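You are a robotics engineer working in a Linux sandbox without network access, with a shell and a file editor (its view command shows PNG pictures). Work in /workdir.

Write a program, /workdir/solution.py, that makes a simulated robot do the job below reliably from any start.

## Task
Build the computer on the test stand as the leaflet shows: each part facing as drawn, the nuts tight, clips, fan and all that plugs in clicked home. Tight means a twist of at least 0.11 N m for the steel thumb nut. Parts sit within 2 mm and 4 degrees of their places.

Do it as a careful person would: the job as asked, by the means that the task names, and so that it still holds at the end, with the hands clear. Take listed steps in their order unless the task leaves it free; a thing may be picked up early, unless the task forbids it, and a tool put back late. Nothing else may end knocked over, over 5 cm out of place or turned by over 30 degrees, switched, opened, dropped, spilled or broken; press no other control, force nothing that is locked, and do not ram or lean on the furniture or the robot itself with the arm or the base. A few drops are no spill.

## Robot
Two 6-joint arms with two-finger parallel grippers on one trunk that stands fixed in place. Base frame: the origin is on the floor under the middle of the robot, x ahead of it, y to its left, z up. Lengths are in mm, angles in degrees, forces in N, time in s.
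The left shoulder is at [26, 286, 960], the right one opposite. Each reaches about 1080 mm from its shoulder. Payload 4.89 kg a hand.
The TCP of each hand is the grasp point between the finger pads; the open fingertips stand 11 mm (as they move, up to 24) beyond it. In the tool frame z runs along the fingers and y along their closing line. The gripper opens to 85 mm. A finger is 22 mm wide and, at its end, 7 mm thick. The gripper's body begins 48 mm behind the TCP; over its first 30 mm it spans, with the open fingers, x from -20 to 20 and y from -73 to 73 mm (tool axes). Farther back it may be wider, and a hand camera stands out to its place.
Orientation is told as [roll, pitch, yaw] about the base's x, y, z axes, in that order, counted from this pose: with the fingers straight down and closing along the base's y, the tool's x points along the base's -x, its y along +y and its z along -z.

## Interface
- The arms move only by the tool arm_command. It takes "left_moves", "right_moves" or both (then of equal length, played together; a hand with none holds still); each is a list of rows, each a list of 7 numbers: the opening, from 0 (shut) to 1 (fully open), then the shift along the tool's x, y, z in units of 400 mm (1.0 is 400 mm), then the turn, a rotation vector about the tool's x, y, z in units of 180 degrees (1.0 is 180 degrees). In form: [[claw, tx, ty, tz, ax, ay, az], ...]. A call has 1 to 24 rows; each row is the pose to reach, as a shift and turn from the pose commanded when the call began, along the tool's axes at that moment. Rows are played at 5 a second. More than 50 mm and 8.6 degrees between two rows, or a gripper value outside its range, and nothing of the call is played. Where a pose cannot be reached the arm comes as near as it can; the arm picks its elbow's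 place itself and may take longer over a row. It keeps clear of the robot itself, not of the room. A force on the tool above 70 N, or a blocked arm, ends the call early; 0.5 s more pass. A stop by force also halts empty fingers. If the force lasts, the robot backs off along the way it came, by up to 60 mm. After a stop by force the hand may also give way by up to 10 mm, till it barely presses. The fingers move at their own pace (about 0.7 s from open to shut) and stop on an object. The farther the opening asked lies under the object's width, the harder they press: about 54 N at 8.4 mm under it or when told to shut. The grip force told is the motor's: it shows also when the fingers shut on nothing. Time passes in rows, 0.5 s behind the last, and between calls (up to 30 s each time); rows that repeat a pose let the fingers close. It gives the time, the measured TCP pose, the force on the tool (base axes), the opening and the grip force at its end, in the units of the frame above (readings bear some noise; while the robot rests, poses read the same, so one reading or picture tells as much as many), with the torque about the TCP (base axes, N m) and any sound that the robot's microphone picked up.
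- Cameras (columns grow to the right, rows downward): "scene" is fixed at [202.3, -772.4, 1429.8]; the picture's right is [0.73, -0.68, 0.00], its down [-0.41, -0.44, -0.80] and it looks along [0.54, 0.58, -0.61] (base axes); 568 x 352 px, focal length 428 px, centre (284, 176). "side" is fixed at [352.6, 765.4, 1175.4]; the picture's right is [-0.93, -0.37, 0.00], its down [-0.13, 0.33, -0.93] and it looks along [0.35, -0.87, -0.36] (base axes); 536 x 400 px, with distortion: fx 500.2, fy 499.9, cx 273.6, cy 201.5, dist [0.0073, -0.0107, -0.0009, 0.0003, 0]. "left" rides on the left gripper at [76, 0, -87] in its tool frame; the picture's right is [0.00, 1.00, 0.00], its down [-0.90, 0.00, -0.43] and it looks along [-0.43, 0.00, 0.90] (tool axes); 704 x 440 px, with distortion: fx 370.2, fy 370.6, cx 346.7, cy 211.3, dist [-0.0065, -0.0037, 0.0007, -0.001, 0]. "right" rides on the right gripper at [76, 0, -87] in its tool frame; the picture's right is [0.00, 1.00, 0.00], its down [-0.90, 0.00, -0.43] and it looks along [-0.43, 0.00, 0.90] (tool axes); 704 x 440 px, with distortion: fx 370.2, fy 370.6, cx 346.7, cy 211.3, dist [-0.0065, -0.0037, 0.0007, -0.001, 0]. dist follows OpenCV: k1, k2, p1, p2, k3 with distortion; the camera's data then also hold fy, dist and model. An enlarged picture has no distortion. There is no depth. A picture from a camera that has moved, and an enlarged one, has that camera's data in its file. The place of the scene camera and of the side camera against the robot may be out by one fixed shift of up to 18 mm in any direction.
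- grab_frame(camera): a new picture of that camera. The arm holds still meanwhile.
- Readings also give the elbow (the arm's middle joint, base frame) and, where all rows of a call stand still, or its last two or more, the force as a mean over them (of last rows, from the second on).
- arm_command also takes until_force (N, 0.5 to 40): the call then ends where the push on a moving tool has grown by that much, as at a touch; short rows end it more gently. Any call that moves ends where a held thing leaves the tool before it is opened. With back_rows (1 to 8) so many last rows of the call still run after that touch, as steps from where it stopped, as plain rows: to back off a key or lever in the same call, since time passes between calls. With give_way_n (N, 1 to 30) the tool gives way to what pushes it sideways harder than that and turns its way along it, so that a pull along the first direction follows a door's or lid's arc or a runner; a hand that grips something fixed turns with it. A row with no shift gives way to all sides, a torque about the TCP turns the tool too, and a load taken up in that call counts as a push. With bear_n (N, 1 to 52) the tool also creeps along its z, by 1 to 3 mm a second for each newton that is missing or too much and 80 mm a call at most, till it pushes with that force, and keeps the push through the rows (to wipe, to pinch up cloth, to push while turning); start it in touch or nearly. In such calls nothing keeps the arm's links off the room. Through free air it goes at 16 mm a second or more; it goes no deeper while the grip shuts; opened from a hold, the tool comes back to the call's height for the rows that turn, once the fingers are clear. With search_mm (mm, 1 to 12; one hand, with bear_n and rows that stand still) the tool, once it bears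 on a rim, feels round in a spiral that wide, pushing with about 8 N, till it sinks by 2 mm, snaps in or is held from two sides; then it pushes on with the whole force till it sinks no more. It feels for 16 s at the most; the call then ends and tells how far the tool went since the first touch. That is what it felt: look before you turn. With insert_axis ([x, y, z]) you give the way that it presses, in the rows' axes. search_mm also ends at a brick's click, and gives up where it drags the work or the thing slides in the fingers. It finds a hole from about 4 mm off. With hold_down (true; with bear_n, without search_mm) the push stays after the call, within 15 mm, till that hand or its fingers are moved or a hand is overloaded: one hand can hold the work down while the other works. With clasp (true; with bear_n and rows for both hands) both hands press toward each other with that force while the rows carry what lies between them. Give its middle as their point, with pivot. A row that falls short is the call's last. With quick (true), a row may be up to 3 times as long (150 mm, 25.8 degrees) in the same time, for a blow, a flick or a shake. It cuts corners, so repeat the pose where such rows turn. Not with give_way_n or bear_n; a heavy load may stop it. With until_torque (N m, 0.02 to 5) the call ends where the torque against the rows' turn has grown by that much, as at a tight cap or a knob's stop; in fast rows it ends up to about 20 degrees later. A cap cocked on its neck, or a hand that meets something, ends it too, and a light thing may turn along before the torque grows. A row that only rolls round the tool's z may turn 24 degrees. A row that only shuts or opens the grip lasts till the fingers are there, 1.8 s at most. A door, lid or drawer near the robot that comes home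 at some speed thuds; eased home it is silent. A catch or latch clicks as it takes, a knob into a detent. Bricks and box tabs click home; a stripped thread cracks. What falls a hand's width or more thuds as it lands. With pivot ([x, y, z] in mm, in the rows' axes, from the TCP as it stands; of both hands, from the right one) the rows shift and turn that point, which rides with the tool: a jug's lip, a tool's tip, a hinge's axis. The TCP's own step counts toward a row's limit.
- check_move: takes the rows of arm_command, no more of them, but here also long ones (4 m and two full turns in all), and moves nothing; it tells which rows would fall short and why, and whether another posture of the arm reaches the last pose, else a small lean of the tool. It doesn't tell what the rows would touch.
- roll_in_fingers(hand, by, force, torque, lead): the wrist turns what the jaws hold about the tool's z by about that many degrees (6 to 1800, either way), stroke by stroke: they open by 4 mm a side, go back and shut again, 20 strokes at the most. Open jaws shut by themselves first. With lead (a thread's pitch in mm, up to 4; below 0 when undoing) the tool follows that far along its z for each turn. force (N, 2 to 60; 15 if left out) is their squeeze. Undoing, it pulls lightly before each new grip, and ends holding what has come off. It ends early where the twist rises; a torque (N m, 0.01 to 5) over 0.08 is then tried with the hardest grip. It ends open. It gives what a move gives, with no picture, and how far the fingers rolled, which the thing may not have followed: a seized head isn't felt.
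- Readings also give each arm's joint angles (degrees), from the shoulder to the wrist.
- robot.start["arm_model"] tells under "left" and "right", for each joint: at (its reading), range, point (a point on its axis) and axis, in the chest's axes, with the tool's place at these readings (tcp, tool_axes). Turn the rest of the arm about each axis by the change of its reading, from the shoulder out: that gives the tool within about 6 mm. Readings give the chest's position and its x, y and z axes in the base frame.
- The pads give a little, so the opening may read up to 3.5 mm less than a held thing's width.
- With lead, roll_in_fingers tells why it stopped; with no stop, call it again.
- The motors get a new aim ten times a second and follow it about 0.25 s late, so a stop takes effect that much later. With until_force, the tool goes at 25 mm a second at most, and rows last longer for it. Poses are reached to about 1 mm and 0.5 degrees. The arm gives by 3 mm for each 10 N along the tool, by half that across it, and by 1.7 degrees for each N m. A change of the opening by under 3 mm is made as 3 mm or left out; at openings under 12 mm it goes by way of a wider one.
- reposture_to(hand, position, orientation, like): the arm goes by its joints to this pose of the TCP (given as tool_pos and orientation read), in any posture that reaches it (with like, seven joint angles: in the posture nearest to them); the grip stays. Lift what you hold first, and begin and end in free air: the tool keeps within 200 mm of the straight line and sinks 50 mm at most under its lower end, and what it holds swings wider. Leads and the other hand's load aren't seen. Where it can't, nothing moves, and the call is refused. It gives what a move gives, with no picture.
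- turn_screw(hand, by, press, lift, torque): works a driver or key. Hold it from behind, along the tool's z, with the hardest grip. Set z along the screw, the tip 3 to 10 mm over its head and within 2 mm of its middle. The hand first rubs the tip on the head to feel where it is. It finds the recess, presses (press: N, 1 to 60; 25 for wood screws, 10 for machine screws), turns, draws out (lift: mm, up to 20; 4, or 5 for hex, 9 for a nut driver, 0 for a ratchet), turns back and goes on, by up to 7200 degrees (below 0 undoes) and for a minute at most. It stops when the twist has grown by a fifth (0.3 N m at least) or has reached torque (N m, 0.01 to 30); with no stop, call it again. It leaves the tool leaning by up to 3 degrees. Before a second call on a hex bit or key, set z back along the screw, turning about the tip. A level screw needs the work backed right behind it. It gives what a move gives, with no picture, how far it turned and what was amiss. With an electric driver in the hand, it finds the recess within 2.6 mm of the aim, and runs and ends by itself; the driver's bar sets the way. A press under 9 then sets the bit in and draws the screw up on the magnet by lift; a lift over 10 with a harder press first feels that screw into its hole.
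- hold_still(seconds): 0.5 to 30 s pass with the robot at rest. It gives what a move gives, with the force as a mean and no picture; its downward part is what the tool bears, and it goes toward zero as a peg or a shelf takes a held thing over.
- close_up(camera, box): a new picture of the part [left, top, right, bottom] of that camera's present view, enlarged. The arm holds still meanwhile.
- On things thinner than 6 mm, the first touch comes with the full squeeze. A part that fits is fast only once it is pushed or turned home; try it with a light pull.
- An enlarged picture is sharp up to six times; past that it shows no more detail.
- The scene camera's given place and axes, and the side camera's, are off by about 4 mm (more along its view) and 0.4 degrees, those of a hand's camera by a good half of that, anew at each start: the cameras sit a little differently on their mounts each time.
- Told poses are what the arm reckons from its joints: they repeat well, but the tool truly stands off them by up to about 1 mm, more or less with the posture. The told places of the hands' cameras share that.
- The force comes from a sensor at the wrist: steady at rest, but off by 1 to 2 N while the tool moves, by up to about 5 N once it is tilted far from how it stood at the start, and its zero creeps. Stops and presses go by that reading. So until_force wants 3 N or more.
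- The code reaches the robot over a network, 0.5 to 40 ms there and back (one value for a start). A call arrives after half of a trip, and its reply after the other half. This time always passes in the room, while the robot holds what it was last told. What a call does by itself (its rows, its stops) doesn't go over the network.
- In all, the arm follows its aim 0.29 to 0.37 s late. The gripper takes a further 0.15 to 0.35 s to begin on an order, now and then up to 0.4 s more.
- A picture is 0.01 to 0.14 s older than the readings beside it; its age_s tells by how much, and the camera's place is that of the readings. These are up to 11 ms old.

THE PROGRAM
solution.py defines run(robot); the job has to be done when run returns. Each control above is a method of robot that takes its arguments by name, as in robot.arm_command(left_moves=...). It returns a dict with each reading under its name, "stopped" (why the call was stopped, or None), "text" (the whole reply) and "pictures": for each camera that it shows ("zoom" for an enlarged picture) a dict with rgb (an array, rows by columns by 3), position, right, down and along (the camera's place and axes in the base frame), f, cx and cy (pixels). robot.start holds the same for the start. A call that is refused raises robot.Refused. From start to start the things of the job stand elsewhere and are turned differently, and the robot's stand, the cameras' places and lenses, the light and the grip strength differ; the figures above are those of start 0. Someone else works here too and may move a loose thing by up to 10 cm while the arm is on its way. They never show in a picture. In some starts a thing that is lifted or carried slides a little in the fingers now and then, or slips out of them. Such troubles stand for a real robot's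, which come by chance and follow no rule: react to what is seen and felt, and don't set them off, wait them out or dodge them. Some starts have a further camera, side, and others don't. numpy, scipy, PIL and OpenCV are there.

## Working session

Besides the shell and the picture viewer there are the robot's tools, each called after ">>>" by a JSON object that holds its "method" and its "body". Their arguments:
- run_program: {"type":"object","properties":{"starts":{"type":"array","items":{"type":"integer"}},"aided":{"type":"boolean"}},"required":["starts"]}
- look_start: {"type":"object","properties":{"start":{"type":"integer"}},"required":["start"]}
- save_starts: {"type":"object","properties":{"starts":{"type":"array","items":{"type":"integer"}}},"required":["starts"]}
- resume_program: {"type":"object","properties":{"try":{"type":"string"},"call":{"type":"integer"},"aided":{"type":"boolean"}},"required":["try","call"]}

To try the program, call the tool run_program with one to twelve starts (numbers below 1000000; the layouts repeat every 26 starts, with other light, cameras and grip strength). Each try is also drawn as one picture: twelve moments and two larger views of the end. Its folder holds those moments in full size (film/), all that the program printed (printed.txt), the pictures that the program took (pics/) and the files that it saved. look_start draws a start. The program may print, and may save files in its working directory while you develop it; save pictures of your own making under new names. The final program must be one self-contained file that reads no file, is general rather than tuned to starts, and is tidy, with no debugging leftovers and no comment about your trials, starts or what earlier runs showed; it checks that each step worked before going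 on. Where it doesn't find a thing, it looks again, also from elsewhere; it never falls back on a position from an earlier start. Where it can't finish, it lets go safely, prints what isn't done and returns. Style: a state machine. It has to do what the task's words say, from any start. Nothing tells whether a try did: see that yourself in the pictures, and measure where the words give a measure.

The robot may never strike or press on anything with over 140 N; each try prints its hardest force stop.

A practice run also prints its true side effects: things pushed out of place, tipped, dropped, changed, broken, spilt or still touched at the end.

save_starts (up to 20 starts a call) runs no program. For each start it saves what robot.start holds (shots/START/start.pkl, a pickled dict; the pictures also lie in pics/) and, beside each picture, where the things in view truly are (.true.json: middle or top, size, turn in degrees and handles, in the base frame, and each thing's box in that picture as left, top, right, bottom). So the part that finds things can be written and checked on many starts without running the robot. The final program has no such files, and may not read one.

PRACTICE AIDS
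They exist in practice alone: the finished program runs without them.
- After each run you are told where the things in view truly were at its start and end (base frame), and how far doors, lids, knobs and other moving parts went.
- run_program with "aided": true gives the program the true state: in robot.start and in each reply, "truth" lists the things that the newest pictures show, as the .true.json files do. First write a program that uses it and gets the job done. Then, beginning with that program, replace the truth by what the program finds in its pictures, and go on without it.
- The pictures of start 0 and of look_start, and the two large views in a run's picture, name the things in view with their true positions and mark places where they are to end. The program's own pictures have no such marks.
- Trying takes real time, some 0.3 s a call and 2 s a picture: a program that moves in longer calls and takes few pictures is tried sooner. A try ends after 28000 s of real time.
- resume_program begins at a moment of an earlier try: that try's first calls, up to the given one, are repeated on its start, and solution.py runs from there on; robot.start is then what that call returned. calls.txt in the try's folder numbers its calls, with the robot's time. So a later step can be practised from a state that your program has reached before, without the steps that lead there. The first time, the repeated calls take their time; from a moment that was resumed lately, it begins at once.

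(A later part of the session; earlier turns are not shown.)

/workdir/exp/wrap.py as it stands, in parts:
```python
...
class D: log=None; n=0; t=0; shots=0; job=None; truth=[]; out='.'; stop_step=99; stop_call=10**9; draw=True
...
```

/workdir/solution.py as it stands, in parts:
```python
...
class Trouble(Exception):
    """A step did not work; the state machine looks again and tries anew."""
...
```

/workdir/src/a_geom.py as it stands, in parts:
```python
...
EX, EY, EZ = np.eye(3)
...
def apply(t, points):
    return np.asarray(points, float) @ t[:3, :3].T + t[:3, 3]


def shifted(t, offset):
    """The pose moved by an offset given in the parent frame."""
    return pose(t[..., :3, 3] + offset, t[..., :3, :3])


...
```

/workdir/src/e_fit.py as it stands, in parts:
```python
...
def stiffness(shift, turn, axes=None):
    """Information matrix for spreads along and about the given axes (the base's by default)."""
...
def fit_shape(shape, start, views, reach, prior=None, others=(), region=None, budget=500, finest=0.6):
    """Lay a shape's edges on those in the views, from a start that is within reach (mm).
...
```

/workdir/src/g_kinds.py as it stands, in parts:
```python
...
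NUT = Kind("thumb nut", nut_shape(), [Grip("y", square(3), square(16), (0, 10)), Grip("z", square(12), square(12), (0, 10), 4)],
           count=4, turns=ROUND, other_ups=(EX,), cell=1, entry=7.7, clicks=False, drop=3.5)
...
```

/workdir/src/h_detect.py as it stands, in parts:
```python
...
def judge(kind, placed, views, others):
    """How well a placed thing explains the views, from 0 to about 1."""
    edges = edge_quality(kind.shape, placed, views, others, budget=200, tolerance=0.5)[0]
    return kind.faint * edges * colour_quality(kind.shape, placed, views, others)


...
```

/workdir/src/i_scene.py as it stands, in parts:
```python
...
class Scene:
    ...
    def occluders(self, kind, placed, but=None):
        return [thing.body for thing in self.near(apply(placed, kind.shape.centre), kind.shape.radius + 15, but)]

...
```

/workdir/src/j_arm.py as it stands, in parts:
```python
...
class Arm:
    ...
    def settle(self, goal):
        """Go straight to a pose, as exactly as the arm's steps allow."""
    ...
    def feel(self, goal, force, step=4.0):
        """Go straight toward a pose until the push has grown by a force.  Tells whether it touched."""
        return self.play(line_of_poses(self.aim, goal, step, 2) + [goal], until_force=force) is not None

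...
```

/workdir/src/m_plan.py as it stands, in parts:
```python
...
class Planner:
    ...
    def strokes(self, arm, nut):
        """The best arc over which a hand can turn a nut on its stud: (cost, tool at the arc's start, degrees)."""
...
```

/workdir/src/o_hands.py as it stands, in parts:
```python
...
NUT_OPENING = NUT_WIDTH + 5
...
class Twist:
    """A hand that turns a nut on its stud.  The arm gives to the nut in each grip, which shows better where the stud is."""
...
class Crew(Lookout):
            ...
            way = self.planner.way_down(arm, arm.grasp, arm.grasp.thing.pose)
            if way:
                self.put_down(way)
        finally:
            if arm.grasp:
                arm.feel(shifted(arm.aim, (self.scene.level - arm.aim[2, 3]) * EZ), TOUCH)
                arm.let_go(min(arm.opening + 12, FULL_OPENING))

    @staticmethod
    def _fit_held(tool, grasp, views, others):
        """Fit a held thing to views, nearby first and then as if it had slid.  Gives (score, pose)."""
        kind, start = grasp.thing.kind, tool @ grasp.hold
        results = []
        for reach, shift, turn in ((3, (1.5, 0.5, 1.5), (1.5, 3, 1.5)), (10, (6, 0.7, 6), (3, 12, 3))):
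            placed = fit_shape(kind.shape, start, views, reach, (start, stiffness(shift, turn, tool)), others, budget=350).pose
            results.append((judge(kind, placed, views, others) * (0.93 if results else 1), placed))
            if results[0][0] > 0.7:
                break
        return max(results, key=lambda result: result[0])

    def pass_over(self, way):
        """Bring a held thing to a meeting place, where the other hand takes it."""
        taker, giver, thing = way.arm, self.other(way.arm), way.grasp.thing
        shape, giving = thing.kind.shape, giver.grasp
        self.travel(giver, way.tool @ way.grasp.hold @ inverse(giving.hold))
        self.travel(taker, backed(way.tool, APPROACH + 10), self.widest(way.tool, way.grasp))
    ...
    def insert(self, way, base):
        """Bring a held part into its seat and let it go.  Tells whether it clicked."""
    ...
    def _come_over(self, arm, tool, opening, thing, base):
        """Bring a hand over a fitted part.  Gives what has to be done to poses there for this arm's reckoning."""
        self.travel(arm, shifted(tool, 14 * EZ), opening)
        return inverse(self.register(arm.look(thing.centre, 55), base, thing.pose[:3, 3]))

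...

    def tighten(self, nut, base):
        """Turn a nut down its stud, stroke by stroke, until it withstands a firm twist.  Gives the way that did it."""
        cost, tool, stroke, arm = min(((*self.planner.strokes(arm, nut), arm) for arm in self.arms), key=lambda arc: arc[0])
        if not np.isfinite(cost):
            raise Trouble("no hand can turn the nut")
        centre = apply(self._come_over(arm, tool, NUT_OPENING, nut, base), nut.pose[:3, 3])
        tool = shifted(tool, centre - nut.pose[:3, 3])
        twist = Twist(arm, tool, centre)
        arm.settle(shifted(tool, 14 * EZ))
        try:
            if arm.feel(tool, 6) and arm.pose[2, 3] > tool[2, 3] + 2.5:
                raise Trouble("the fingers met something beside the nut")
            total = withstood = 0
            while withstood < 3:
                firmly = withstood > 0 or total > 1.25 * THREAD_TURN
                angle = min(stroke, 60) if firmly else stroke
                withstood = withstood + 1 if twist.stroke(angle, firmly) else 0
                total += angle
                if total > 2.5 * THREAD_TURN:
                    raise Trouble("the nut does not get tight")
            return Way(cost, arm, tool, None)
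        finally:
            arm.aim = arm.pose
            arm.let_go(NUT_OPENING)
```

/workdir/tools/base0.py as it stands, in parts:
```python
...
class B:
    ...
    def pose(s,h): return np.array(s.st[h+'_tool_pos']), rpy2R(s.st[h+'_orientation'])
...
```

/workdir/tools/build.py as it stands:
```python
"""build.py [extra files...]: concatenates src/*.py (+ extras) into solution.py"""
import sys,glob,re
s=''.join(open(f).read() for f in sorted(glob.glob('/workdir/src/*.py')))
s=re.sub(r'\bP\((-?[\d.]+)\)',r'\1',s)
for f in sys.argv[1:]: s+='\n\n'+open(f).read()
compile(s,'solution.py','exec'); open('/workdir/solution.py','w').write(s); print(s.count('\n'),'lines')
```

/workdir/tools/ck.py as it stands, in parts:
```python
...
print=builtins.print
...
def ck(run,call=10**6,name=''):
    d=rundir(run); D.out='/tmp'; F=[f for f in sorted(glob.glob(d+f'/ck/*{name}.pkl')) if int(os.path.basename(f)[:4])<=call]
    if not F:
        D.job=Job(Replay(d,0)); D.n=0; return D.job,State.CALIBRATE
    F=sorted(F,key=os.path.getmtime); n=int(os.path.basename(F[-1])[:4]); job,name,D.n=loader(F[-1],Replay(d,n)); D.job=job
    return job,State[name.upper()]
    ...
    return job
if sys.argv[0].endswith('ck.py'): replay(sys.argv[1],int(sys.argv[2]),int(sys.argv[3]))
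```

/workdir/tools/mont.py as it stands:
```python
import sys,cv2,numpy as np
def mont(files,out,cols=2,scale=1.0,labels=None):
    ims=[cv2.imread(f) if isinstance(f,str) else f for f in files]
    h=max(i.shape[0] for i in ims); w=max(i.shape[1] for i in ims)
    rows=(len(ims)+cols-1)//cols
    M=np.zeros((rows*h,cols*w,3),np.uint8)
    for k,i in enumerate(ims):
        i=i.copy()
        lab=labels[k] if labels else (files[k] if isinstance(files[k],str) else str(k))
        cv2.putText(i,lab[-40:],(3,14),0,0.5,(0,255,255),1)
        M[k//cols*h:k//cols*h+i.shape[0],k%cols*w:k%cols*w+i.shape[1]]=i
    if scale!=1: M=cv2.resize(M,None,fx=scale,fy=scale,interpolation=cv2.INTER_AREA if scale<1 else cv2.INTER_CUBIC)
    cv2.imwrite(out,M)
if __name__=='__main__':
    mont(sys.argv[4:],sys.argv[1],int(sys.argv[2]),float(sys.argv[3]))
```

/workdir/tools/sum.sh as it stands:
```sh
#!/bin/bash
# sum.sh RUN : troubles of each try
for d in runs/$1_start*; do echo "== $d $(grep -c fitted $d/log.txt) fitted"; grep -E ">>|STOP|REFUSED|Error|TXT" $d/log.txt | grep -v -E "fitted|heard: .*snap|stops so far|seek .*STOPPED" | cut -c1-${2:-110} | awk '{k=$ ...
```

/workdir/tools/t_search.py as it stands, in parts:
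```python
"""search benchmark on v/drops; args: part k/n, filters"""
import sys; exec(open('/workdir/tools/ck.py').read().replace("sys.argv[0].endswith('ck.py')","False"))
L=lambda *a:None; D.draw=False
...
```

```bash
cd /workdir && export OMP_NUM_THREADS=1 && cat > /tmp/t1.py <<'E'
exec(open('/workdir/tools/ck.py').read().replace("if sys.argv[0]","if 0 and sys.argv[0]"))
D.draw=False
_L=L
def L(*a): pass
for d in sorted(glob.glob('/workdir/runs/049*')):
  for f in sorted(glob.glob(d+'/ck/*tighten.pkl')):
      n=int(os.path.basename(f)[:4])
      try:
        job,st=ck(os.path.basename(d),n,'tighten'); c=job.crew; c.planner.pressed=False
        nut,base=job.thing,job.base
        cost, tool, stroke, arm = min(((*c.planner.strokes(arm, nut), arm) for arm in c.arms), key=lambda arc: arc[0])
        corr=c._come_over(arm, tool, NUT_OPENING, nut, base); v=D.view
        others=job.scene.occluders(NUT,nut.pose,nut)
        st=shifted(nut.pose,4*EZ)
        P=fit_shape(NUT.shape,st,[v],4,(st,stiffness((2,2,2),1)),others).pose
        off=(P[:3,3]-nut.pose[:3,3]); 
        tool2=shifted(tool,apply(corr,nut.pose[:3,3])-nut.pose[:3,3])
        # first grips: where the arm gave to
        tw=Twist(arm,tool2,apply(corr,nut.pose[:3,3])); arm.settle(shifted(tool2,14*EZ)); t=arm.feel(tool2,6); fol=''
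        if not t:
            try:
                for k in range(3): tw.stroke(stroke,False)
                fol=np.round((tw.centre-tw.seen)@tool[:3,:2],1)
            except BaseException as e: pass
        print(d[-7:],n,f'{judge(NUT,P,[v],others):.2f}','tool xy',np.round(off@tool[:3,:2],1),'z',round(off[2],1),'touch',t,'followed',fol)
      except BaseException as e: print('skip',type(e),e)
E
python /tmp/t1.py 2>&1 | cut -c1-130
```

```text
start54 168 0.53 tool xy [1.4 0.5] z 5.1 touch False followed [1.5 0.1]
start54 224 0.88 tool xy [-1.6 -0.6] z 5.1 touch False followed [-0.1 -0.3]
start54 361 0.77 tool xy [1.4 0.2] z 5.0 touch False followed [ 1.5 -0.1]
start54 424 0.95 tool xy [ 1.7 -0.1] z 4.9 touch False followed [ 1.4 -0.6]
start56 435 0.53 tool xy [0.4 0.2] z 5.5 touch False followed [0.2 1.2]
start56 493 0.89 tool xy [-0.8  0.2] z 4.5 touch False followed [0.2 0.2]
start56 634 0.70 tool xy [ 0.8 -0. ] z 5.2 touch False followed [0.6 0.9]
start56 689 0.89 tool xy [ 0.6 -0. ] z 5.0 touch False followed [0.  1.2]
start58 216 0.52 tool xy [ 0.1 -0.7] z 5.6 touch False followed [0.  0.1]
start58 277 0.86 tool xy [-0.9  0.1] z 4.6 touch False followed [0.  0.6]
start58 425 0.64 tool xy [-0.3 -0.2] z 5.7 touch False followed [-0.4  0.7]
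start58 487 0.82 tool xy [0.4 0.1] z 5.5 touch False followed [-0.1  0.6]
start59 227 0.62 tool xy [ 0.7 -0.1] z 5.2 touch False followed [1.1 1.1]
start60 215 0.49 tool xy [1.3 0.7] z 5.6 touch False followed [0.5 1.4]
start60 277 0.84 tool xy [-1.5 -0.3] z 4.4 touch False followed [-0.1 -0.1]
start60 540 0.66 tool xy [1.6 0. ] z 4.8 touch False followed [1.1 1. ]
start60 618 0.89 tool xy [ 1.2 -0.5] z 4.8 touch False followed [0.9 0.9]
start61 205 0.44 tool xy [-1. -1.] z 3.9 touch False followed [-0.5 -1.4]
start61 263 0.57 tool xy [-0.2  0.2] z 5.2 touch False followed [-1.1 -0. ]
start61 384 0.76 tool xy [-0.7 -0.4] z 4.3 touch False followed [-1.1 -1. ]
start61 443 0.57 tool xy [0.6 0.5] z 5.3 touch False followed [0.3 0.3]
start62 200 0.47 tool xy [ 1.  -0.6] z 5.4 touch False followed [-0.6 -0.1]
start62 252 0.88 tool xy [-1.8  0.1] z 4.8 touch False followed [-0.5  0.2]
start62 396 0.47 tool xy [ 0.7 -0.4] z 5.4 touch False followed [-1.4  0.5]
start62 455 0.93 tool xy [0.5 0.1] z 4.5 touch False followed [-0.8  0.9]
start63 191 0.52 tool xy [ 1.2 -0.2] z 4.8 touch False followed [1.5 0.1]
start63 245 0.85 tool xy [-1.4  0.4] z 4.8 touch False followed [-0.2  0.1]
start63 431 0.56 tool xy [ 1.  -0.5] z 4.6 touch False followed [ 1.4 -0.5]
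start63 486 0.89 tool xy [ 1.  -0.5] z 4.7 touch False followed [ 1.3 -0.7]
start64 214 0.52 tool xy [0.5 0.6] z 5.4 touch False followed [ 0.7 -0.5]
start64 274 0.92 tool xy [-0.7  0.1] z 4.6 touch False followed [-0.   0.2]
start64 456 0.58 tool xy [0.9 0.2] z 4.9 touch False followed [ 0.5 -1.2]
start64 531 0.91 tool xy [ 0.8 -0.1] z 5.1 touch False followed [ 0.4 -1.2]
start65 198 0.53 tool xy [-0.1  0.6] z 5.3 touch False followed [-0.5  1.4]
start65 266 0.83 tool xy [-0.5 -0.2] z 4.4 touch False followed [ 0.4 -0.2]
start65 381 0.81 tool xy [ 1.3 -0.3] z 0.7 touch False followed [ 0.3 -0.3]
start65 537 0.56 tool xy [0.1 0.7] z 5.0 touch True followed 
start65 551 0.51 tool xy [0.3 0.7] z 5.2 touch True followed 
start65 564 0.50 tool xy [0.2 0.7] z 5.1 touch True followed 
start65 578 0.55 tool xy [0.1 0.7] z 5.1 touch False followed [-0.2  1.5]
start65 638 0.84 tool xy [0.3 0.8] z 4.8 touch False followed [-0.2  1.5]
```

```bash
cd /workdir && export OMP_NUM_THREADS=1 && cat > /tmp/e.py <<'E'
import sys; sys.path.insert(0,'tools'); from ed import *
sub('o_hands.py','''        twist = Twist(arm, tool, centre)
        arm.settle(shifted(tool, 14 * EZ))
        try:
            if arm.feel(tool, 6) and arm.pose[2, 3] > tool[2, 3] + 2.5:
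                raise Trouble("the fingers met something beside the nut")
            total = withstood = 0
''','''        try:
            shift = self._straddle(arm, tool)
            twist = Twist(arm, shifted(tool, shift), centre + shift)
            total = withstood = 0
''')
sub('o_hands.py','''    def tighten(self, nut, base):''','''    @staticmethod
    def _straddle(arm, tool):
        """Feel the open fingers down beside a nut, if need be a little to either side.  Gives that shift."""
        for shift in np.outer((0, 1.5, -1.5), tool[:3, 1]):
            arm.settle(shifted(tool, shift + 14 * EZ))
            if not arm.feel(shifted(tool, shift), 6) or arm.pose[2, 3] < tool[2, 3] + 2.5:
                return shift
        raise Trouble("the fingers met something beside the nut")

    def tighten(self, nut, base):''')
E
python /tmp/e.py && python tools/build.py exp/wrap.py && python -m pyflakes solution.py 2>/dev/null | head; python -c "print([(n,n%26) for n in (81,82,83,85,68,71,76,66,67,69)])"
```

```text
3479 lines
[(81, 3), (82, 4), (83, 5), (85, 7), (68, 16), (71, 19), (76, 24), (66, 14), (67, 15), (69, 17)]
```

>>> {"method": "run_program", "body": {"starts": [81,82,83,85,68,71,76,66,67,69]}}

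```text
start 81: the program ran to its end; ended at 2729 s after 1176 calls; force stops 0; side effects: none; picture: runs/050_start81/film.png
truly, at the start (base frame, mm): mainboard middle [883.0, 263.0, 766.0], turned -180.0 degrees; processor middle [697.0, -3.0, 756.0], turned 5.0 degrees; finned cooler middle [693.0, -106.0, 758.0], turned -92.0 degrees; steel thumb nut middle [767.0, 74.0, 747.0], turned -75.0 degrees; steel thumb nut middle [842.0, -42.0, 751.0], turned 102.0 degrees; steel thumb nut middle [909.0, -100.0, 751.0], turned 5.0 degrees; steel thumb nut middle [735.0, 289.0, 745.0], turned 104.0 degrees; storage stick middle [679.0, -366.0, 745.0], turned 91.0 degrees; cooler clip middle [685.0, 295.0, 746.0], turned 61.0 degrees; cooler clip middle [830.0, 40.0, 746.0], turned -111.0 degrees; cooler fan middle [682.0, -245.0, 747.0], turned 139.0 degrees; desktop memory module middle [890.0, -453.0, 764.0], turned -90.0 degrees; desktop memory module middle [890.0, -491.0, 764.0], turned -90.0 degrees; power module middle [652.0, -367.0, 749.0], turned -179.0 degrees; network card middle [807.0, -175.0, 750.0], turned -136.0 degrees; graphics card middle [854.0, -578.0, 748.0], turned -27.0 degrees
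truly, at the end (base frame, mm): mainboard middle [864.0, -120.0, 773.0], turned -90.0 degrees; processor middle [912.0, -97.0, 767.0], turned -90.0 degrees; finned cooler middle [912.0, -97.0, 788.0], turned 90.0 degrees; steel thumb nut middle [948.0, -17.0, 765.0], turned 1.0 degrees; steel thumb nut middle [782.0, -17.0, 765.0], turned 101.0 degrees; steel thumb nut middle [782.0, -223.0, 765.0], turned -72.0 degrees; steel thumb nut middle [948.0, -223.0, 765.0], turned 16.0 degrees; storage stick middle [862.0, -79.0, 767.0], turned -90.0 degrees; cooler clip middle [912.0, -144.0, 793.0], turned 61.0 degrees; cooler clip middle [912.0, -52.0, 793.0], turned 52.0 degrees; cooler fan middle [912.0, -97.0, 809.0], turned 180.0 degrees; desktop memory module middle [876.0, -172.0, 777.0], turned -90.0 degrees; desktop memory module middle [876.0, -193.0, 777.0], turned -90.0 degrees; power module middle [869.0, -220.0, 780.0], turned -91.0 degrees; network card middle [831.0, -69.0, 783.0], turned -90.0 degrees; graphics card middle [804.0, -94.0, 790.0], turned -90.0 degrees
step 19 calls 1176 t 2729 real 3255 cpu 115 mem 523

start 82: the program ran to its end; ended at 2509 s after 1086 calls; force stops 0; side effects: none; picture: runs/050_start82/film.png
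truly, at the start (base frame, mm): mainboard middle [885.0, 155.0, 769.0], turned -90.0 degrees; processor middle [698.0, 21.0, 756.0], turned 27.0 degrees; finned cooler middle [654.0, -88.0, 758.0], turned -142.0 degrees; steel thumb nut middle [638.0, 160.0, 745.0], turned 152.0 degrees; steel thumb nut middle [764.0, 236.0, 745.0], turned -63.0 degrees; steel thumb nut middle [872.0, -115.0, 751.0], turned 176.0 degrees; steel thumb nut middle [833.0, -88.0, 751.0], turned -48.0 degrees; storage stick middle [700.0, -337.0, 745.0], turned -78.0 degrees; cooler clip middle [634.0, 279.0, 746.0], turned -36.0 degrees; cooler clip middle [707.0, 289.0, 746.0], turned -140.0 degrees; cooler fan middle [684.0, -193.0, 747.0], turned -79.0 degrees; desktop memory module middle [890.0, -453.0, 764.0], turned -90.0 degrees; desktop memory module middle [890.0, -491.0, 764.0], turned -90.0 degrees; power module middle [949.0, -258.0, 748.0], turned -90.0 degrees; network card middle [701.0, -570.0, 744.0], turned -44.0 degrees; graphics card middle [1039.0, -420.0, 748.0], turned 87.0 degrees
truly, at the end (base frame, mm): mainboard middle [865.0, -120.0, 773.0], turned -90.0 degrees; processor middle [913.0, -98.0, 767.0], turned -90.0 degrees; finned cooler middle [912.0, -98.0, 788.0], turned 90.0 degrees; steel thumb nut middle [782.0, -223.0, 765.0], turned 64.0 degrees; steel thumb nut middle [948.0, -223.0, 765.0], turned -97.0 degrees; steel thumb nut middle [782.0, -17.0, 765.0], turned 54.0 degrees; steel thumb nut middle [948.0, -17.0, 765.0], turned 12.0 degrees; storage stick middle [863.0, -80.0, 767.0], turned -90.0 degrees; cooler clip middle [913.0, -144.0, 793.0], turned 31.0 degrees; cooler clip middle [913.0, -52.0, 793.0], turned 89.0 degrees; cooler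 fan middle [912.0, -98.0, 809.0], turned -1.0 degrees; desktop memory module middle [877.0, -172.0, 777.0], turned -90.0 degrees; desktop memory module middle [877.0, -193.0, 777.0], turned -90.0 degrees; power module middle [870.0, -220.0, 780.0], turned -90.0 degrees; network card middle [831.0, -69.0, 783.0], turned -91.0 degrees; graphics card middle [805.0, -94.0, 790.0], turned -90.0 degrees
step 19 calls 1086 t 2509 real 3003 cpu 70 mem 411

start 83: the program ran to its end; ended at 2442 s after 1041 calls; force stops 0; side effects: none; picture: runs/050_start83/film.png
truly, at the start (base frame, mm): mainboard middle [933.0, 248.0, 769.0], turned 99.0 degrees; processor middle [694.0, -4.0, 756.0], turned 19.0 degrees; finned cooler middle [687.0, -108.0, 758.0], turned -81.0 degrees; steel thumb nut middle [626.0, 42.0, 745.0], turned 118.0 degrees; steel thumb nut middle [871.0, -110.0, 751.0], turned 63.0 degrees; steel thumb nut middle [787.0, 87.0, 745.0], turned -12.0 degrees; steel thumb nut middle [664.0, 298.0, 745.0], turned -77.0 degrees; storage stick middle [663.0, -348.0, 745.0], turned -100.0 degrees; cooler clip middle [764.0, 247.0, 746.0], turned 87.0 degrees; cooler clip middle [763.0, -26.0, 752.0], turned 120.0 degrees; cooler fan middle [663.0, -242.0, 747.0], turned -83.0 degrees; desktop memory module middle [890.0, -453.0, 764.0], turned -90.0 degrees; desktop memory module middle [890.0, -491.0, 764.0], turned -90.0 degrees; power module middle [669.0, -434.0, 745.0], turned 56.0 degrees; network card middle [751.0, -219.0, 745.0], turned 72.0 degrees; graphics card middle [757.0, -561.0, 748.0], turned 11.0 degrees
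truly, at the end (base frame, mm): mainboard middle [865.0, -120.0, 773.0], turned -90.0 degrees; processor middle [912.0, -98.0, 767.0], turned -89.0 degrees; finned cooler middle [913.0, -98.0, 788.0], turned 90.0 degrees; steel thumb nut middle [948.0, -17.0, 765.0], turned 51.0 degrees; steel thumb nut middle [782.0, -223.0, 765.0], turned 118.0 degrees; steel thumb nut middle [782.0, -17.0, 765.0], turned -113.0 degrees; steel thumb nut middle [948.0, -223.0, 765.0], turned -92.0 degrees; storage stick middle [863.0, -80.0, 767.0], turned -90.0 degrees; cooler clip middle [913.0, -144.0, 793.0], turned -134.0 degrees; cooler clip middle [913.0, -52.0, 793.0], turned -21.0 degrees; cooler fan middle [913.0, -98.0, 809.0], turned -1.0 degrees; desktop memory module middle [877.0, -171.0, 777.0], turned -90.0 degrees; desktop memory module middle [877.0, -193.0, 777.0], turned -90.0 degrees; power module middle [869.0, -220.0, 780.0], turned -90.0 degrees; network card middle [831.0, -69.0, 783.0], turned -90.0 degrees; graphics card middle [804.0, -94.0, 790.0], turned -90.0 degrees
step 19 calls 1041 t 2442 real 2986 cpu 63 mem 410

start 85: the program ran to its end; ended at 3122 s after 1318 calls; force stops 0; side effects: none; picture: runs/050_start85/film.png
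truly, at the start (base frame, mm): mainboard middle [975.0, 203.0, 769.0], turned 116.0 degrees; processor middle [762.0, -52.0, 756.0], turned -16.0 degrees; finned cooler middle [728.0, -181.0, 758.0], turned 175.0 degrees; steel thumb nut middle [784.0, 48.0, 757.0], turned -102.0 degrees; steel thumb nut middle [674.0, 276.0, 745.0], turned 125.0 degrees; steel thumb nut middle [867.0, -8.0, 745.0], turned -94.0 degrees; steel thumb nut middle [788.0, 88.0, 757.0], turned -54.0 degrees; storage stick middle [709.0, -437.0, 745.0], turned 177.0 degrees; cooler clip middle [695.0, 99.0, 746.0], turned 87.0 degrees; cooler clip middle [772.0, 278.0, 746.0], turned 117.0 degrees; cooler fan middle [722.0, -329.0, 747.0], turned 14.0 degrees; desktop memory module middle [940.0, -503.0, 764.0], turned -90.0 degrees; desktop memory module middle [940.0, -541.0, 764.0], turned -90.0 degrees; power module middle [833.0, -603.0, 745.0], turned 125.0 degrees; network card middle [911.0, -188.0, 750.0], turned -114.0 degrees; graphics card middle [917.0, -104.0, 754.0], turned -176.0 degrees
truly, at the end (base frame, mm): mainboard middle [914.0, -170.0, 773.0], turned -90.0 degrees; processor middle [962.0, -148.0, 767.0], turned -90.0 degrees; finned cooler middle [962.0, -148.0, 788.0], turned 90.0 degrees; steel thumb nut middle [832.0, -273.0, 765.0], turned 110.0 degrees; steel thumb nut middle [998.0, -273.0, 765.0], turned 82.0 degrees; steel thumb nut middle [832.0, -67.0, 765.0], turned -20.0 degrees; steel thumb nut middle [998.0, -67.0, 765.0], turned -145.0 degrees; storage stick middle [912.0, -130.0, 767.0], turned -90.0 degrees; cooler clip middle [962.0, -102.0, 793.0], turned 110.0 degrees; cooler clip middle [962.0, -194.0, 793.0], turned 81.0 degrees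; cooler fan middle [962.0, -148.0, 809.0], turned 90.0 degrees; desktop memory module middle [926.0, -223.0, 777.0], turned -90.0 degrees; desktop memory module middle [926.0, -244.0, 777.0], turned -90.0 degrees; power module middle [919.0, -270.0, 780.0], turned -90.0 degrees; network card middle [880.0, -120.0, 783.0], turned -90.0 degrees; graphics card middle [854.0, -145.0, 790.0], turned -90.0 degrees
step 19 calls 1318 t 3122 real 3690 cpu 101 mem 429

start 68: the program ran to its end; ended at 2496 s after 1054 calls; force stops 0; side effects: none; picture: runs/050_start68/film.png
truly, at the start (base frame, mm): mainboard middle [951.0, 278.0, 767.0], turned 17.0 degrees; processor middle [671.0, 12.0, 756.0], turned -9.0 degrees; finned cooler middle [686.0, -103.0, 758.0], turned -92.0 degrees; steel thumb nut middle [728.0, 31.0, 745.0], turned 22.0 degrees; steel thumb nut middle [755.0, 228.0, 757.0], turned 71.0 degrees; steel thumb nut middle [644.0, 191.0, 745.0], turned -41.0 degrees; steel thumb nut middle [699.0, -206.0, 755.0], turned 32.0 degrees; storage stick middle [687.0, -202.0, 745.0], turned 29.0 degrees; cooler clip middle [716.0, 289.0, 746.0], turned -156.0 degrees; cooler clip middle [894.0, 58.0, 746.0], turned 32.0 degrees; cooler fan middle [678.0, -460.0, 747.0], turned 101.0 degrees; desktop memory module middle [890.0, -453.0, 764.0], turned -90.0 degrees; desktop memory module middle [890.0, -491.0, 764.0], turned -90.0 degrees; power module middle [897.0, -555.0, 745.0], turned -152.0 degrees; network card middle [834.0, -21.0, 750.0], turned -63.0 degrees; graphics card middle [656.0, -335.0, 748.0], turned -120.0 degrees
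truly, at the end (base frame, mm): mainboard middle [864.0, -120.0, 773.0], turned -90.0 degrees; processor middle [913.0, -99.0, 767.0], turned -90.0 degrees; finned cooler middle [913.0, -98.0, 788.0], turned 90.0 degrees; steel thumb nut middle [782.0, -17.0, 765.0], turned 2.0 degrees; steel thumb nut middle [948.0, -17.0, 765.0], turned 148.0 degrees; steel thumb nut middle [948.0, -223.0, 765.0], turned -130.0 degrees; steel thumb nut middle [782.0, -223.0, 765.0], turned 110.0 degrees; storage stick middle [862.0, -80.0, 767.0], turned -90.0 degrees; cooler clip middle [912.0, -144.0, 793.0], turned -119.0 degrees; cooler clip middle [912.0, -52.0, 793.0], turned 111.0 degrees; cooler fan middle [913.0, -98.0, 809.0], turned 179.0 degrees; desktop memory module middle [876.0, -172.0, 777.0], turned -90.0 degrees; desktop memory module middle [876.0, -193.0, 777.0], turned -90.0 degrees; power module middle [869.0, -220.0, 780.0], turned -90.0 degrees; network card middle [831.0, -70.0, 783.0], turned -90.0 degrees; graphics card middle [804.0, -95.0, 790.0], turned -90.0 degrees
step 19 calls 1054 t 2496 real 3056 cpu 77 mem 407

start 71: the program ran to its end; ended at 2522 s after 1107 calls; force stops 0; side effects: none; picture: runs/050_start71/film.png
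truly, at the start (base frame, mm): mainboard middle [873.0, 121.0, 769.0], turned -87.0 degrees; processor middle [706.0, 23.0, 756.0], turned 5.0 degrees; finned cooler middle [653.0, -111.0, 758.0], turned 101.0 degrees; steel thumb nut middle [799.0, -116.0, 751.0], turned -49.0 degrees; steel thumb nut middle [651.0, 298.0, 745.0], turned -169.0 degrees; steel thumb nut middle [1001.0, 166.0, 745.0], turned 70.0 degrees; steel thumb nut middle [862.0, -58.0, 751.0], turned 58.0 degrees; storage stick middle [669.0, -273.0, 745.0], turned -172.0 degrees; cooler clip middle [640.0, 37.0, 746.0], turned -86.0 degrees; cooler clip middle [801.0, -59.0, 752.0], turned 142.0 degrees; cooler fan middle [690.0, -215.0, 747.0], turned -96.0 degrees; desktop memory module middle [864.0, -483.0, 764.0], turned -87.0 degrees; desktop memory module middle [866.0, -521.0, 764.0], turned -87.0 degrees; power module middle [834.0, -193.0, 751.0], turned -114.0 degrees; network card middle [742.0, -70.0, 746.0], turned 86.0 degrees; graphics card middle [634.0, -371.0, 748.0], turned -106.0 degrees
truly, at the end (base frame, mm): mainboard middle [865.0, -119.0, 773.0], turned -90.0 degrees; processor middle [913.0, -97.0, 767.0], turned -90.0 degrees; finned cooler middle [913.0, -97.0, 788.0], turned -90.0 degrees; steel thumb nut middle [782.0, -17.0, 765.0], turned 136.0 degrees; steel thumb nut middle [948.0, -223.0, 765.0], turned 152.0 degrees; steel thumb nut middle [948.0, -17.0, 765.0], turned 65.0 degrees; steel thumb nut middle [782.0, -223.0, 765.0], turned 150.0 degrees; storage stick middle [863.0, -79.0, 767.0], turned -90.0 degrees; cooler clip middle [913.0, -143.0, 793.0], turned -119.0 degrees; cooler clip middle [913.0, -51.0, 793.0], turned 106.0 degrees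; cooler fan middle [913.0, -97.0, 809.0], turned -1.0 degrees; desktop memory module middle [877.0, -171.0, 777.0], turned -90.0 degrees; desktop memory module middle [877.0, -192.0, 777.0], turned -90.0 degrees; power module middle [870.0, -219.0, 780.0], turned -90.0 degrees; network card middle [831.0, -68.0, 783.0], turned -90.0 degrees; graphics card middle [805.0, -93.0, 790.0], turned -90.0 degrees
step 19 calls 1107 t 2522 real 3014 cpu 81 mem 413

start 76: the program ran to its end; ended at 2427 s after 1012 calls; force stops 0; side effects: none; picture: runs/050_start76/film.png
truly, at the start (base frame, mm): mainboard middle [885.0, 155.0, 769.0], turned -90.0 degrees; processor middle [713.0, 30.0, 756.0], turned -4.0 degrees; finned cooler middle [690.0, -100.0, 758.0], turned -86.0 degrees; steel thumb nut middle [707.0, 288.0, 745.0], turned 83.0 degrees; steel thumb nut middle [621.0, 95.0, 745.0], turned -57.0 degrees; steel thumb nut middle [653.0, 5.0, 745.0], turned 22.0 degrees; steel thumb nut middle [812.0, 301.0, 745.0], turned 133.0 degrees; storage stick middle [669.0, -305.0, 745.0], turned -57.0 degrees; cooler clip middle [632.0, 193.0, 746.0], turned -166.0 degrees; cooler clip middle [810.0, -60.0, 752.0], turned 75.0 degrees; cooler fan middle [696.0, -206.0, 747.0], turned -81.0 degrees; desktop memory module middle [890.0, -453.0, 764.0], turned -90.0 degrees; desktop memory module middle [890.0, -491.0, 764.0], turned -90.0 degrees; power module middle [819.0, -549.0, 745.0], turned -96.0 degrees; network card middle [677.0, -454.0, 744.0], turned -112.0 degrees; graphics card middle [822.0, -173.0, 754.0], turned 162.0 degrees
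truly, at the end (base frame, mm): mainboard middle [865.0, -120.0, 773.0], turned -90.0 degrees; processor middle [913.0, -98.0, 767.0], turned -90.0 degrees; finned cooler middle [913.0, -98.0, 788.0], turned 90.0 degrees; steel thumb nut middle [948.0, -223.0, 765.0], turned 43.0 degrees; steel thumb nut middle [782.0, -223.0, 765.0], turned 97.0 degrees; steel thumb nut middle [782.0, -17.0, 765.0], turned -152.0 degrees; steel thumb nut middle [948.0, -17.0, 765.0], turned 57.0 degrees; storage stick middle [863.0, -80.0, 767.0], turned -90.0 degrees; cooler clip middle [913.0, -144.0, 793.0], turned -121.0 degrees; cooler clip middle [913.0, -52.0, 793.0], turned 102.0 degrees; cooler fan middle [913.0, -98.0, 809.0], turned 0.0 degrees; desktop memory module middle [877.0, -172.0, 777.0], turned -90.0 degrees; desktop memory module middle [877.0, -194.0, 777.0], turned -90.0 degrees; power module middle [870.0, -220.0, 780.0], turned -90.0 degrees; network card middle [831.0, -70.0, 783.0], turned -90.0 degrees; graphics card middle [805.0, -95.0, 790.0], turned -90.0 degrees
step 19 calls 1012 t 2427 real 2963 cpu 58 mem 409

start 66: the program ran to its end; ended at 3105 s after 1238 calls; force stops 0; side effects: none; picture: runs/050_start66/film.png
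truly, at the start (base frame, mm): mainboard middle [885.0, 155.0, 769.0], turned -90.0 degrees; processor middle [684.0, 13.0, 756.0], turned -7.0 degrees; finned cooler middle [694.0, -106.0, 758.0], turned -91.0 degrees; steel thumb nut middle [622.0, -14.0, 745.0], turned 162.0 degrees; steel thumb nut middle [763.0, -115.0, 751.0], turned -158.0 degrees; steel thumb nut middle [635.0, 311.0, 745.0], turned -169.0 degrees; steel thumb nut middle [749.0, 2.0, 745.0], turned -127.0 degrees; storage stick middle [685.0, -226.0, 745.0], turned 91.0 degrees; cooler clip middle [763.0, 223.0, 746.0], turned 75.0 degrees; cooler clip middle [715.0, 298.0, 746.0], turned -59.0 degrees; cooler fan middle [688.0, -322.0, 747.0], turned 94.0 degrees; desktop memory module middle [890.0, -453.0, 764.0], turned -90.0 degrees; desktop memory module middle [890.0, -491.0, 764.0], turned -90.0 degrees; power module middle [777.0, -182.0, 751.0], turned 100.0 degrees; network card middle [670.0, -429.0, 744.0], turned 38.0 degrees; graphics card middle [917.0, -242.0, 754.0], turned -80.0 degrees
truly, at the end (base frame, mm): mainboard middle [865.0, -120.0, 773.0], turned -90.0 degrees; processor middle [913.0, -98.0, 767.0], turned -90.0 degrees; finned cooler middle [913.0, -98.0, 788.0], turned -90.0 degrees; steel thumb nut middle [782.0, -17.0, 765.0], turned 41.0 degrees; steel thumb nut middle [948.0, -17.0, 765.0], turned 103.0 degrees; steel thumb nut middle [948.0, -223.0, 765.0], turned -37.0 degrees; steel thumb nut middle [782.0, -223.0, 765.0], turned 24.0 degrees; storage stick middle [864.0, -80.0, 767.0], turned -90.0 degrees; cooler clip middle [914.0, -52.0, 793.0], turned -152.0 degrees; cooler clip middle [913.0, -144.0, 793.0], turned -104.0 degrees; cooler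 fan middle [913.0, -98.0, 809.0], turned 89.0 degrees; desktop memory module middle [877.0, -172.0, 777.0], turned -90.0 degrees; desktop memory module middle [864.0, -261.0, 743.0], turned -25.0 degrees; power module middle [716.0, 104.0, 757.0], turned 31.0 degrees; network card middle [670.0, -429.0, 744.0], turned 38.0 degrees; graphics card middle [687.0, -119.0, 748.0], turned -30.0 degrees
step 12 calls 1238 t 3105 real 3498 cpu 200 mem 534

start 67: the program ran to its end; ended at 2552 s after 1116 calls; force stops 0; side effects: none; picture: runs/050_start67/film.png
truly, at the start (base frame, mm): mainboard middle [844.0, 227.0, 769.0], turned 78.0 degrees; processor middle [738.0, 50.0, 756.0], turned 19.0 degrees; finned cooler middle [682.0, -290.0, 758.0], turned -97.0 degrees; steel thumb nut middle [674.0, -36.0, 745.0], turned 137.0 degrees; steel thumb nut middle [681.0, 52.0, 745.0], turned 106.0 degrees; steel thumb nut middle [918.0, -39.0, 751.0], turned -135.0 degrees; steel thumb nut middle [887.0, -198.0, 751.0], turned 145.0 degrees; storage stick middle [674.0, -448.0, 745.0], turned -78.0 degrees; cooler clip middle [629.0, 212.0, 746.0], turned -54.0 degrees; cooler clip middle [644.0, 161.0, 746.0], turned 28.0 degrees; cooler fan middle [680.0, -176.0, 747.0], turned -145.0 degrees; desktop memory module middle [890.0, -453.0, 764.0], turned -90.0 degrees; desktop memory module middle [890.0, -491.0, 764.0], turned -90.0 degrees; power module middle [1069.0, -469.0, 745.0], turned 124.0 degrees; network card middle [844.0, -273.0, 754.0], turned -156.0 degrees; graphics card middle [793.0, -114.0, 754.0], turned -125.0 degrees
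truly, at the end (base frame, mm): mainboard middle [864.0, -120.0, 773.0], turned -90.0 degrees; processor middle [912.0, -98.0, 767.0], turned -89.0 degrees; finned cooler middle [912.0, -99.0, 788.0], turned 90.0 degrees; steel thumb nut middle [782.0, -17.0, 765.0], turned -152.0 degrees; steel thumb nut middle [948.0, -223.0, 765.0], turned -116.0 degrees; steel thumb nut middle [948.0, -17.0, 765.0], turned -85.0 degrees; steel thumb nut middle [782.0, -223.0, 765.0], turned 9.0 degrees; storage stick middle [862.0, -80.0, 767.0], turned -90.0 degrees; cooler clip middle [912.0, -144.0, 793.0], turned -118.0 degrees; cooler clip middle [912.0, -52.0, 793.0], turned 120.0 degrees; cooler fan middle [912.0, -99.0, 809.0], turned -90.0 degrees; desktop memory module middle [876.0, -172.0, 777.0], turned -90.0 degrees; desktop memory module middle [876.0, -193.0, 777.0], turned -90.0 degrees; power module middle [869.0, -220.0, 780.0], turned -90.0 degrees; network card middle [830.0, -70.0, 783.0], turned -90.0 degrees; graphics card middle [804.0, -95.0, 790.0], turned -90.0 degrees
step 19 calls 1116 t 2552 real 3079 cpu 74 mem 415

start 69: the program ran to its end; ended at 2497 s after 1060 calls; force stops 0; side effects: none; picture: runs/050_start69/film.png
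truly, at the start (base frame, mm): mainboard middle [885.0, 282.0, 765.0], turned 168.0 degrees; processor middle [721.0, 2.0, 756.0], turned -24.0 degrees; finned cooler middle [684.0, -162.0, 758.0], turned -85.0 degrees; steel thumb nut middle [719.0, 309.0, 745.0], turned -13.0 degrees; steel thumb nut middle [839.0, -59.0, 751.0], turned 104.0 degrees; steel thumb nut middle [806.0, 38.0, 745.0], turned -172.0 degrees; steel thumb nut middle [638.0, 39.0, 745.0], turned 97.0 degrees; storage stick middle [675.0, -411.0, 745.0], turned -162.0 degrees; cooler clip middle [666.0, 303.0, 746.0], turned 9.0 degrees; cooler clip middle [619.0, 133.0, 746.0], turned 98.0 degrees; cooler fan middle [670.0, -274.0, 747.0], turned 16.0 degrees; desktop memory module middle [890.0, -453.0, 764.0], turned -90.0 degrees; desktop memory module middle [890.0, -491.0, 764.0], turned -90.0 degrees; power module middle [894.0, -541.0, 745.0], turned 14.0 degrees; network card middle [894.0, -85.0, 750.0], turned -84.0 degrees; graphics card middle [941.0, -352.0, 777.0], turned -90.0 degrees
truly, at the end (base frame, mm): mainboard middle [865.0, -121.0, 773.0], turned -90.0 degrees; processor middle [913.0, -98.0, 767.0], turned -90.0 degrees; finned cooler middle [912.0, -99.0, 788.0], turned 90.0 degrees; steel thumb nut middle [948.0, -223.0, 765.0], turned -89.0 degrees; steel thumb nut middle [948.0, -17.0, 765.0], turned -124.0 degrees; steel thumb nut middle [782.0, -17.0, 765.0], turned -178.0 degrees; steel thumb nut middle [782.0, -223.0, 765.0], turned 10.0 degrees; storage stick middle [863.0, -81.0, 767.0], turned -90.0 degrees; cooler clip middle [913.0, -145.0, 793.0], turned -178.0 degrees; cooler clip middle [913.0, -53.0, 793.0], turned 102.0 degrees; cooler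 fan middle [912.0, -99.0, 809.0], turned 90.0 degrees; desktop memory module middle [877.0, -173.0, 777.0], turned -90.0 degrees; desktop memory module middle [877.0, -194.0, 777.0], turned -90.0 degrees; power module middle [870.0, -221.0, 780.0], turned -90.0 degrees; network card middle [831.0, -70.0, 783.0], turned -90.0 degrees; graphics card middle [805.0, -95.0, 790.0], turned -90.0 degrees
step 19 calls 1060 t 2497 real 2993 cpu 71 mem 410
```

```bash
cd /workdir; bash tools/sum.sh 050 130 | grep -v "fitted" | head -120
```

```text
[481] STOP stopped in row 18 (right hand): the held thing left the tool; the commanded pose is now the measured one
[481] >> insert: the right arm was stopped: stopped in row 18 (right hand): the held thing left the tool; the commanded pose is no
[532] >> insert: the nut slides over the thread, so it is upside down
[722] >> insert: the storage stick has slid in the fingers
[849] >> pick: the fingers did not shut on the part as planned
[961] STOP stopped in row 12 (right hand): the held thing left the tool; the commanded pose is now the measured one
[961] >> insert: the right arm was stopped: stopped in row 12 (right hand): the held thing left the tool; the commanded pose is no
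[977] >> pick: the fingers did not shut on the part as planned
[989] STOP stopped in row 1 (right hand): the held thing left the tool; the commanded pose is now the measured one
[989] >> pick: the right arm was stopped: stopped in row 1 (right hand): the held thing left the tool; the commanded pose is now t
[1002] >> pick: the fingers did not shut on the part as planned
[1237] >> not done: memory module, power module, network card, graphics card, diagnostic card, beeper, coin cell
[612] >> insert: the processor stands 3.0 mm over its seat
[411] >> pick: the thumb nut is no longer where it was
[529] >> pick: the fingers did not shut on the part as planned
[572] >> insert: the processor stands 3.1 mm over its seat
[783] TXT heard: pop, pop
[880] >> pick: the power module is no longer where it was
[126] STOP stopped in row 21 (right hand): the held thing left the tool; the commanded pose is now the measured one
[126] >> put_down: the right arm was stopped: stopped in row 21 (right hand): the held thing left the tool; the commanded pose is 
[265] >> insert: the nut slides over the thread, so it is upside down
[588] STOP stopped in row 19 (right hand): the held thing left the tool; the commanded pose is now the measured one
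[588] >> insert: the right arm was stopped: stopped in row 19 (right hand): the held thing left the tool; the commanded pose is no
[669] >> insert: the storage stick has slid in the fingers
[987] STOP stopped in row 24 (right hand): the held thing left the tool; the commanded pose is now the measured one
[987] >> insert: the right arm was stopped: stopped in row 24 (right hand): the held thing left the tool; the commanded pose is no
[988] STOP stopped in row 2 (right hand): the held thing left the tool; the commanded pose is now the measured one
[988] >> recover: the right arm was stopped: stopped in row 2 (right hand): the held thing left the tool; the commanded pose is no
[1009] TXT heard: pop
[395] STOP stopped in row 7 (left hand): the held thing left the tool; the commanded pose is now the measured one
[111] >> pick: the beeper is no longer where it was
[151] STOP stopped in row 7 (right hand): the held thing left the tool; the commanded pose is now the measured one
[151] >> pick: the right arm was stopped: stopped in row 7 (right hand): the held thing left the tool; the commanded pose is now t
[315] >> pick: the fingers did not shut on the part as planned
[946] STOP stopped in row 20 (left hand): the held thing left the tool; the commanded pose is now the measured one
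[946] TXT heard: thud
[946] >> put_down: the left arm was stopped: stopped in row 20 (left hand): the held thing left the tool; the commanded pose is no
```

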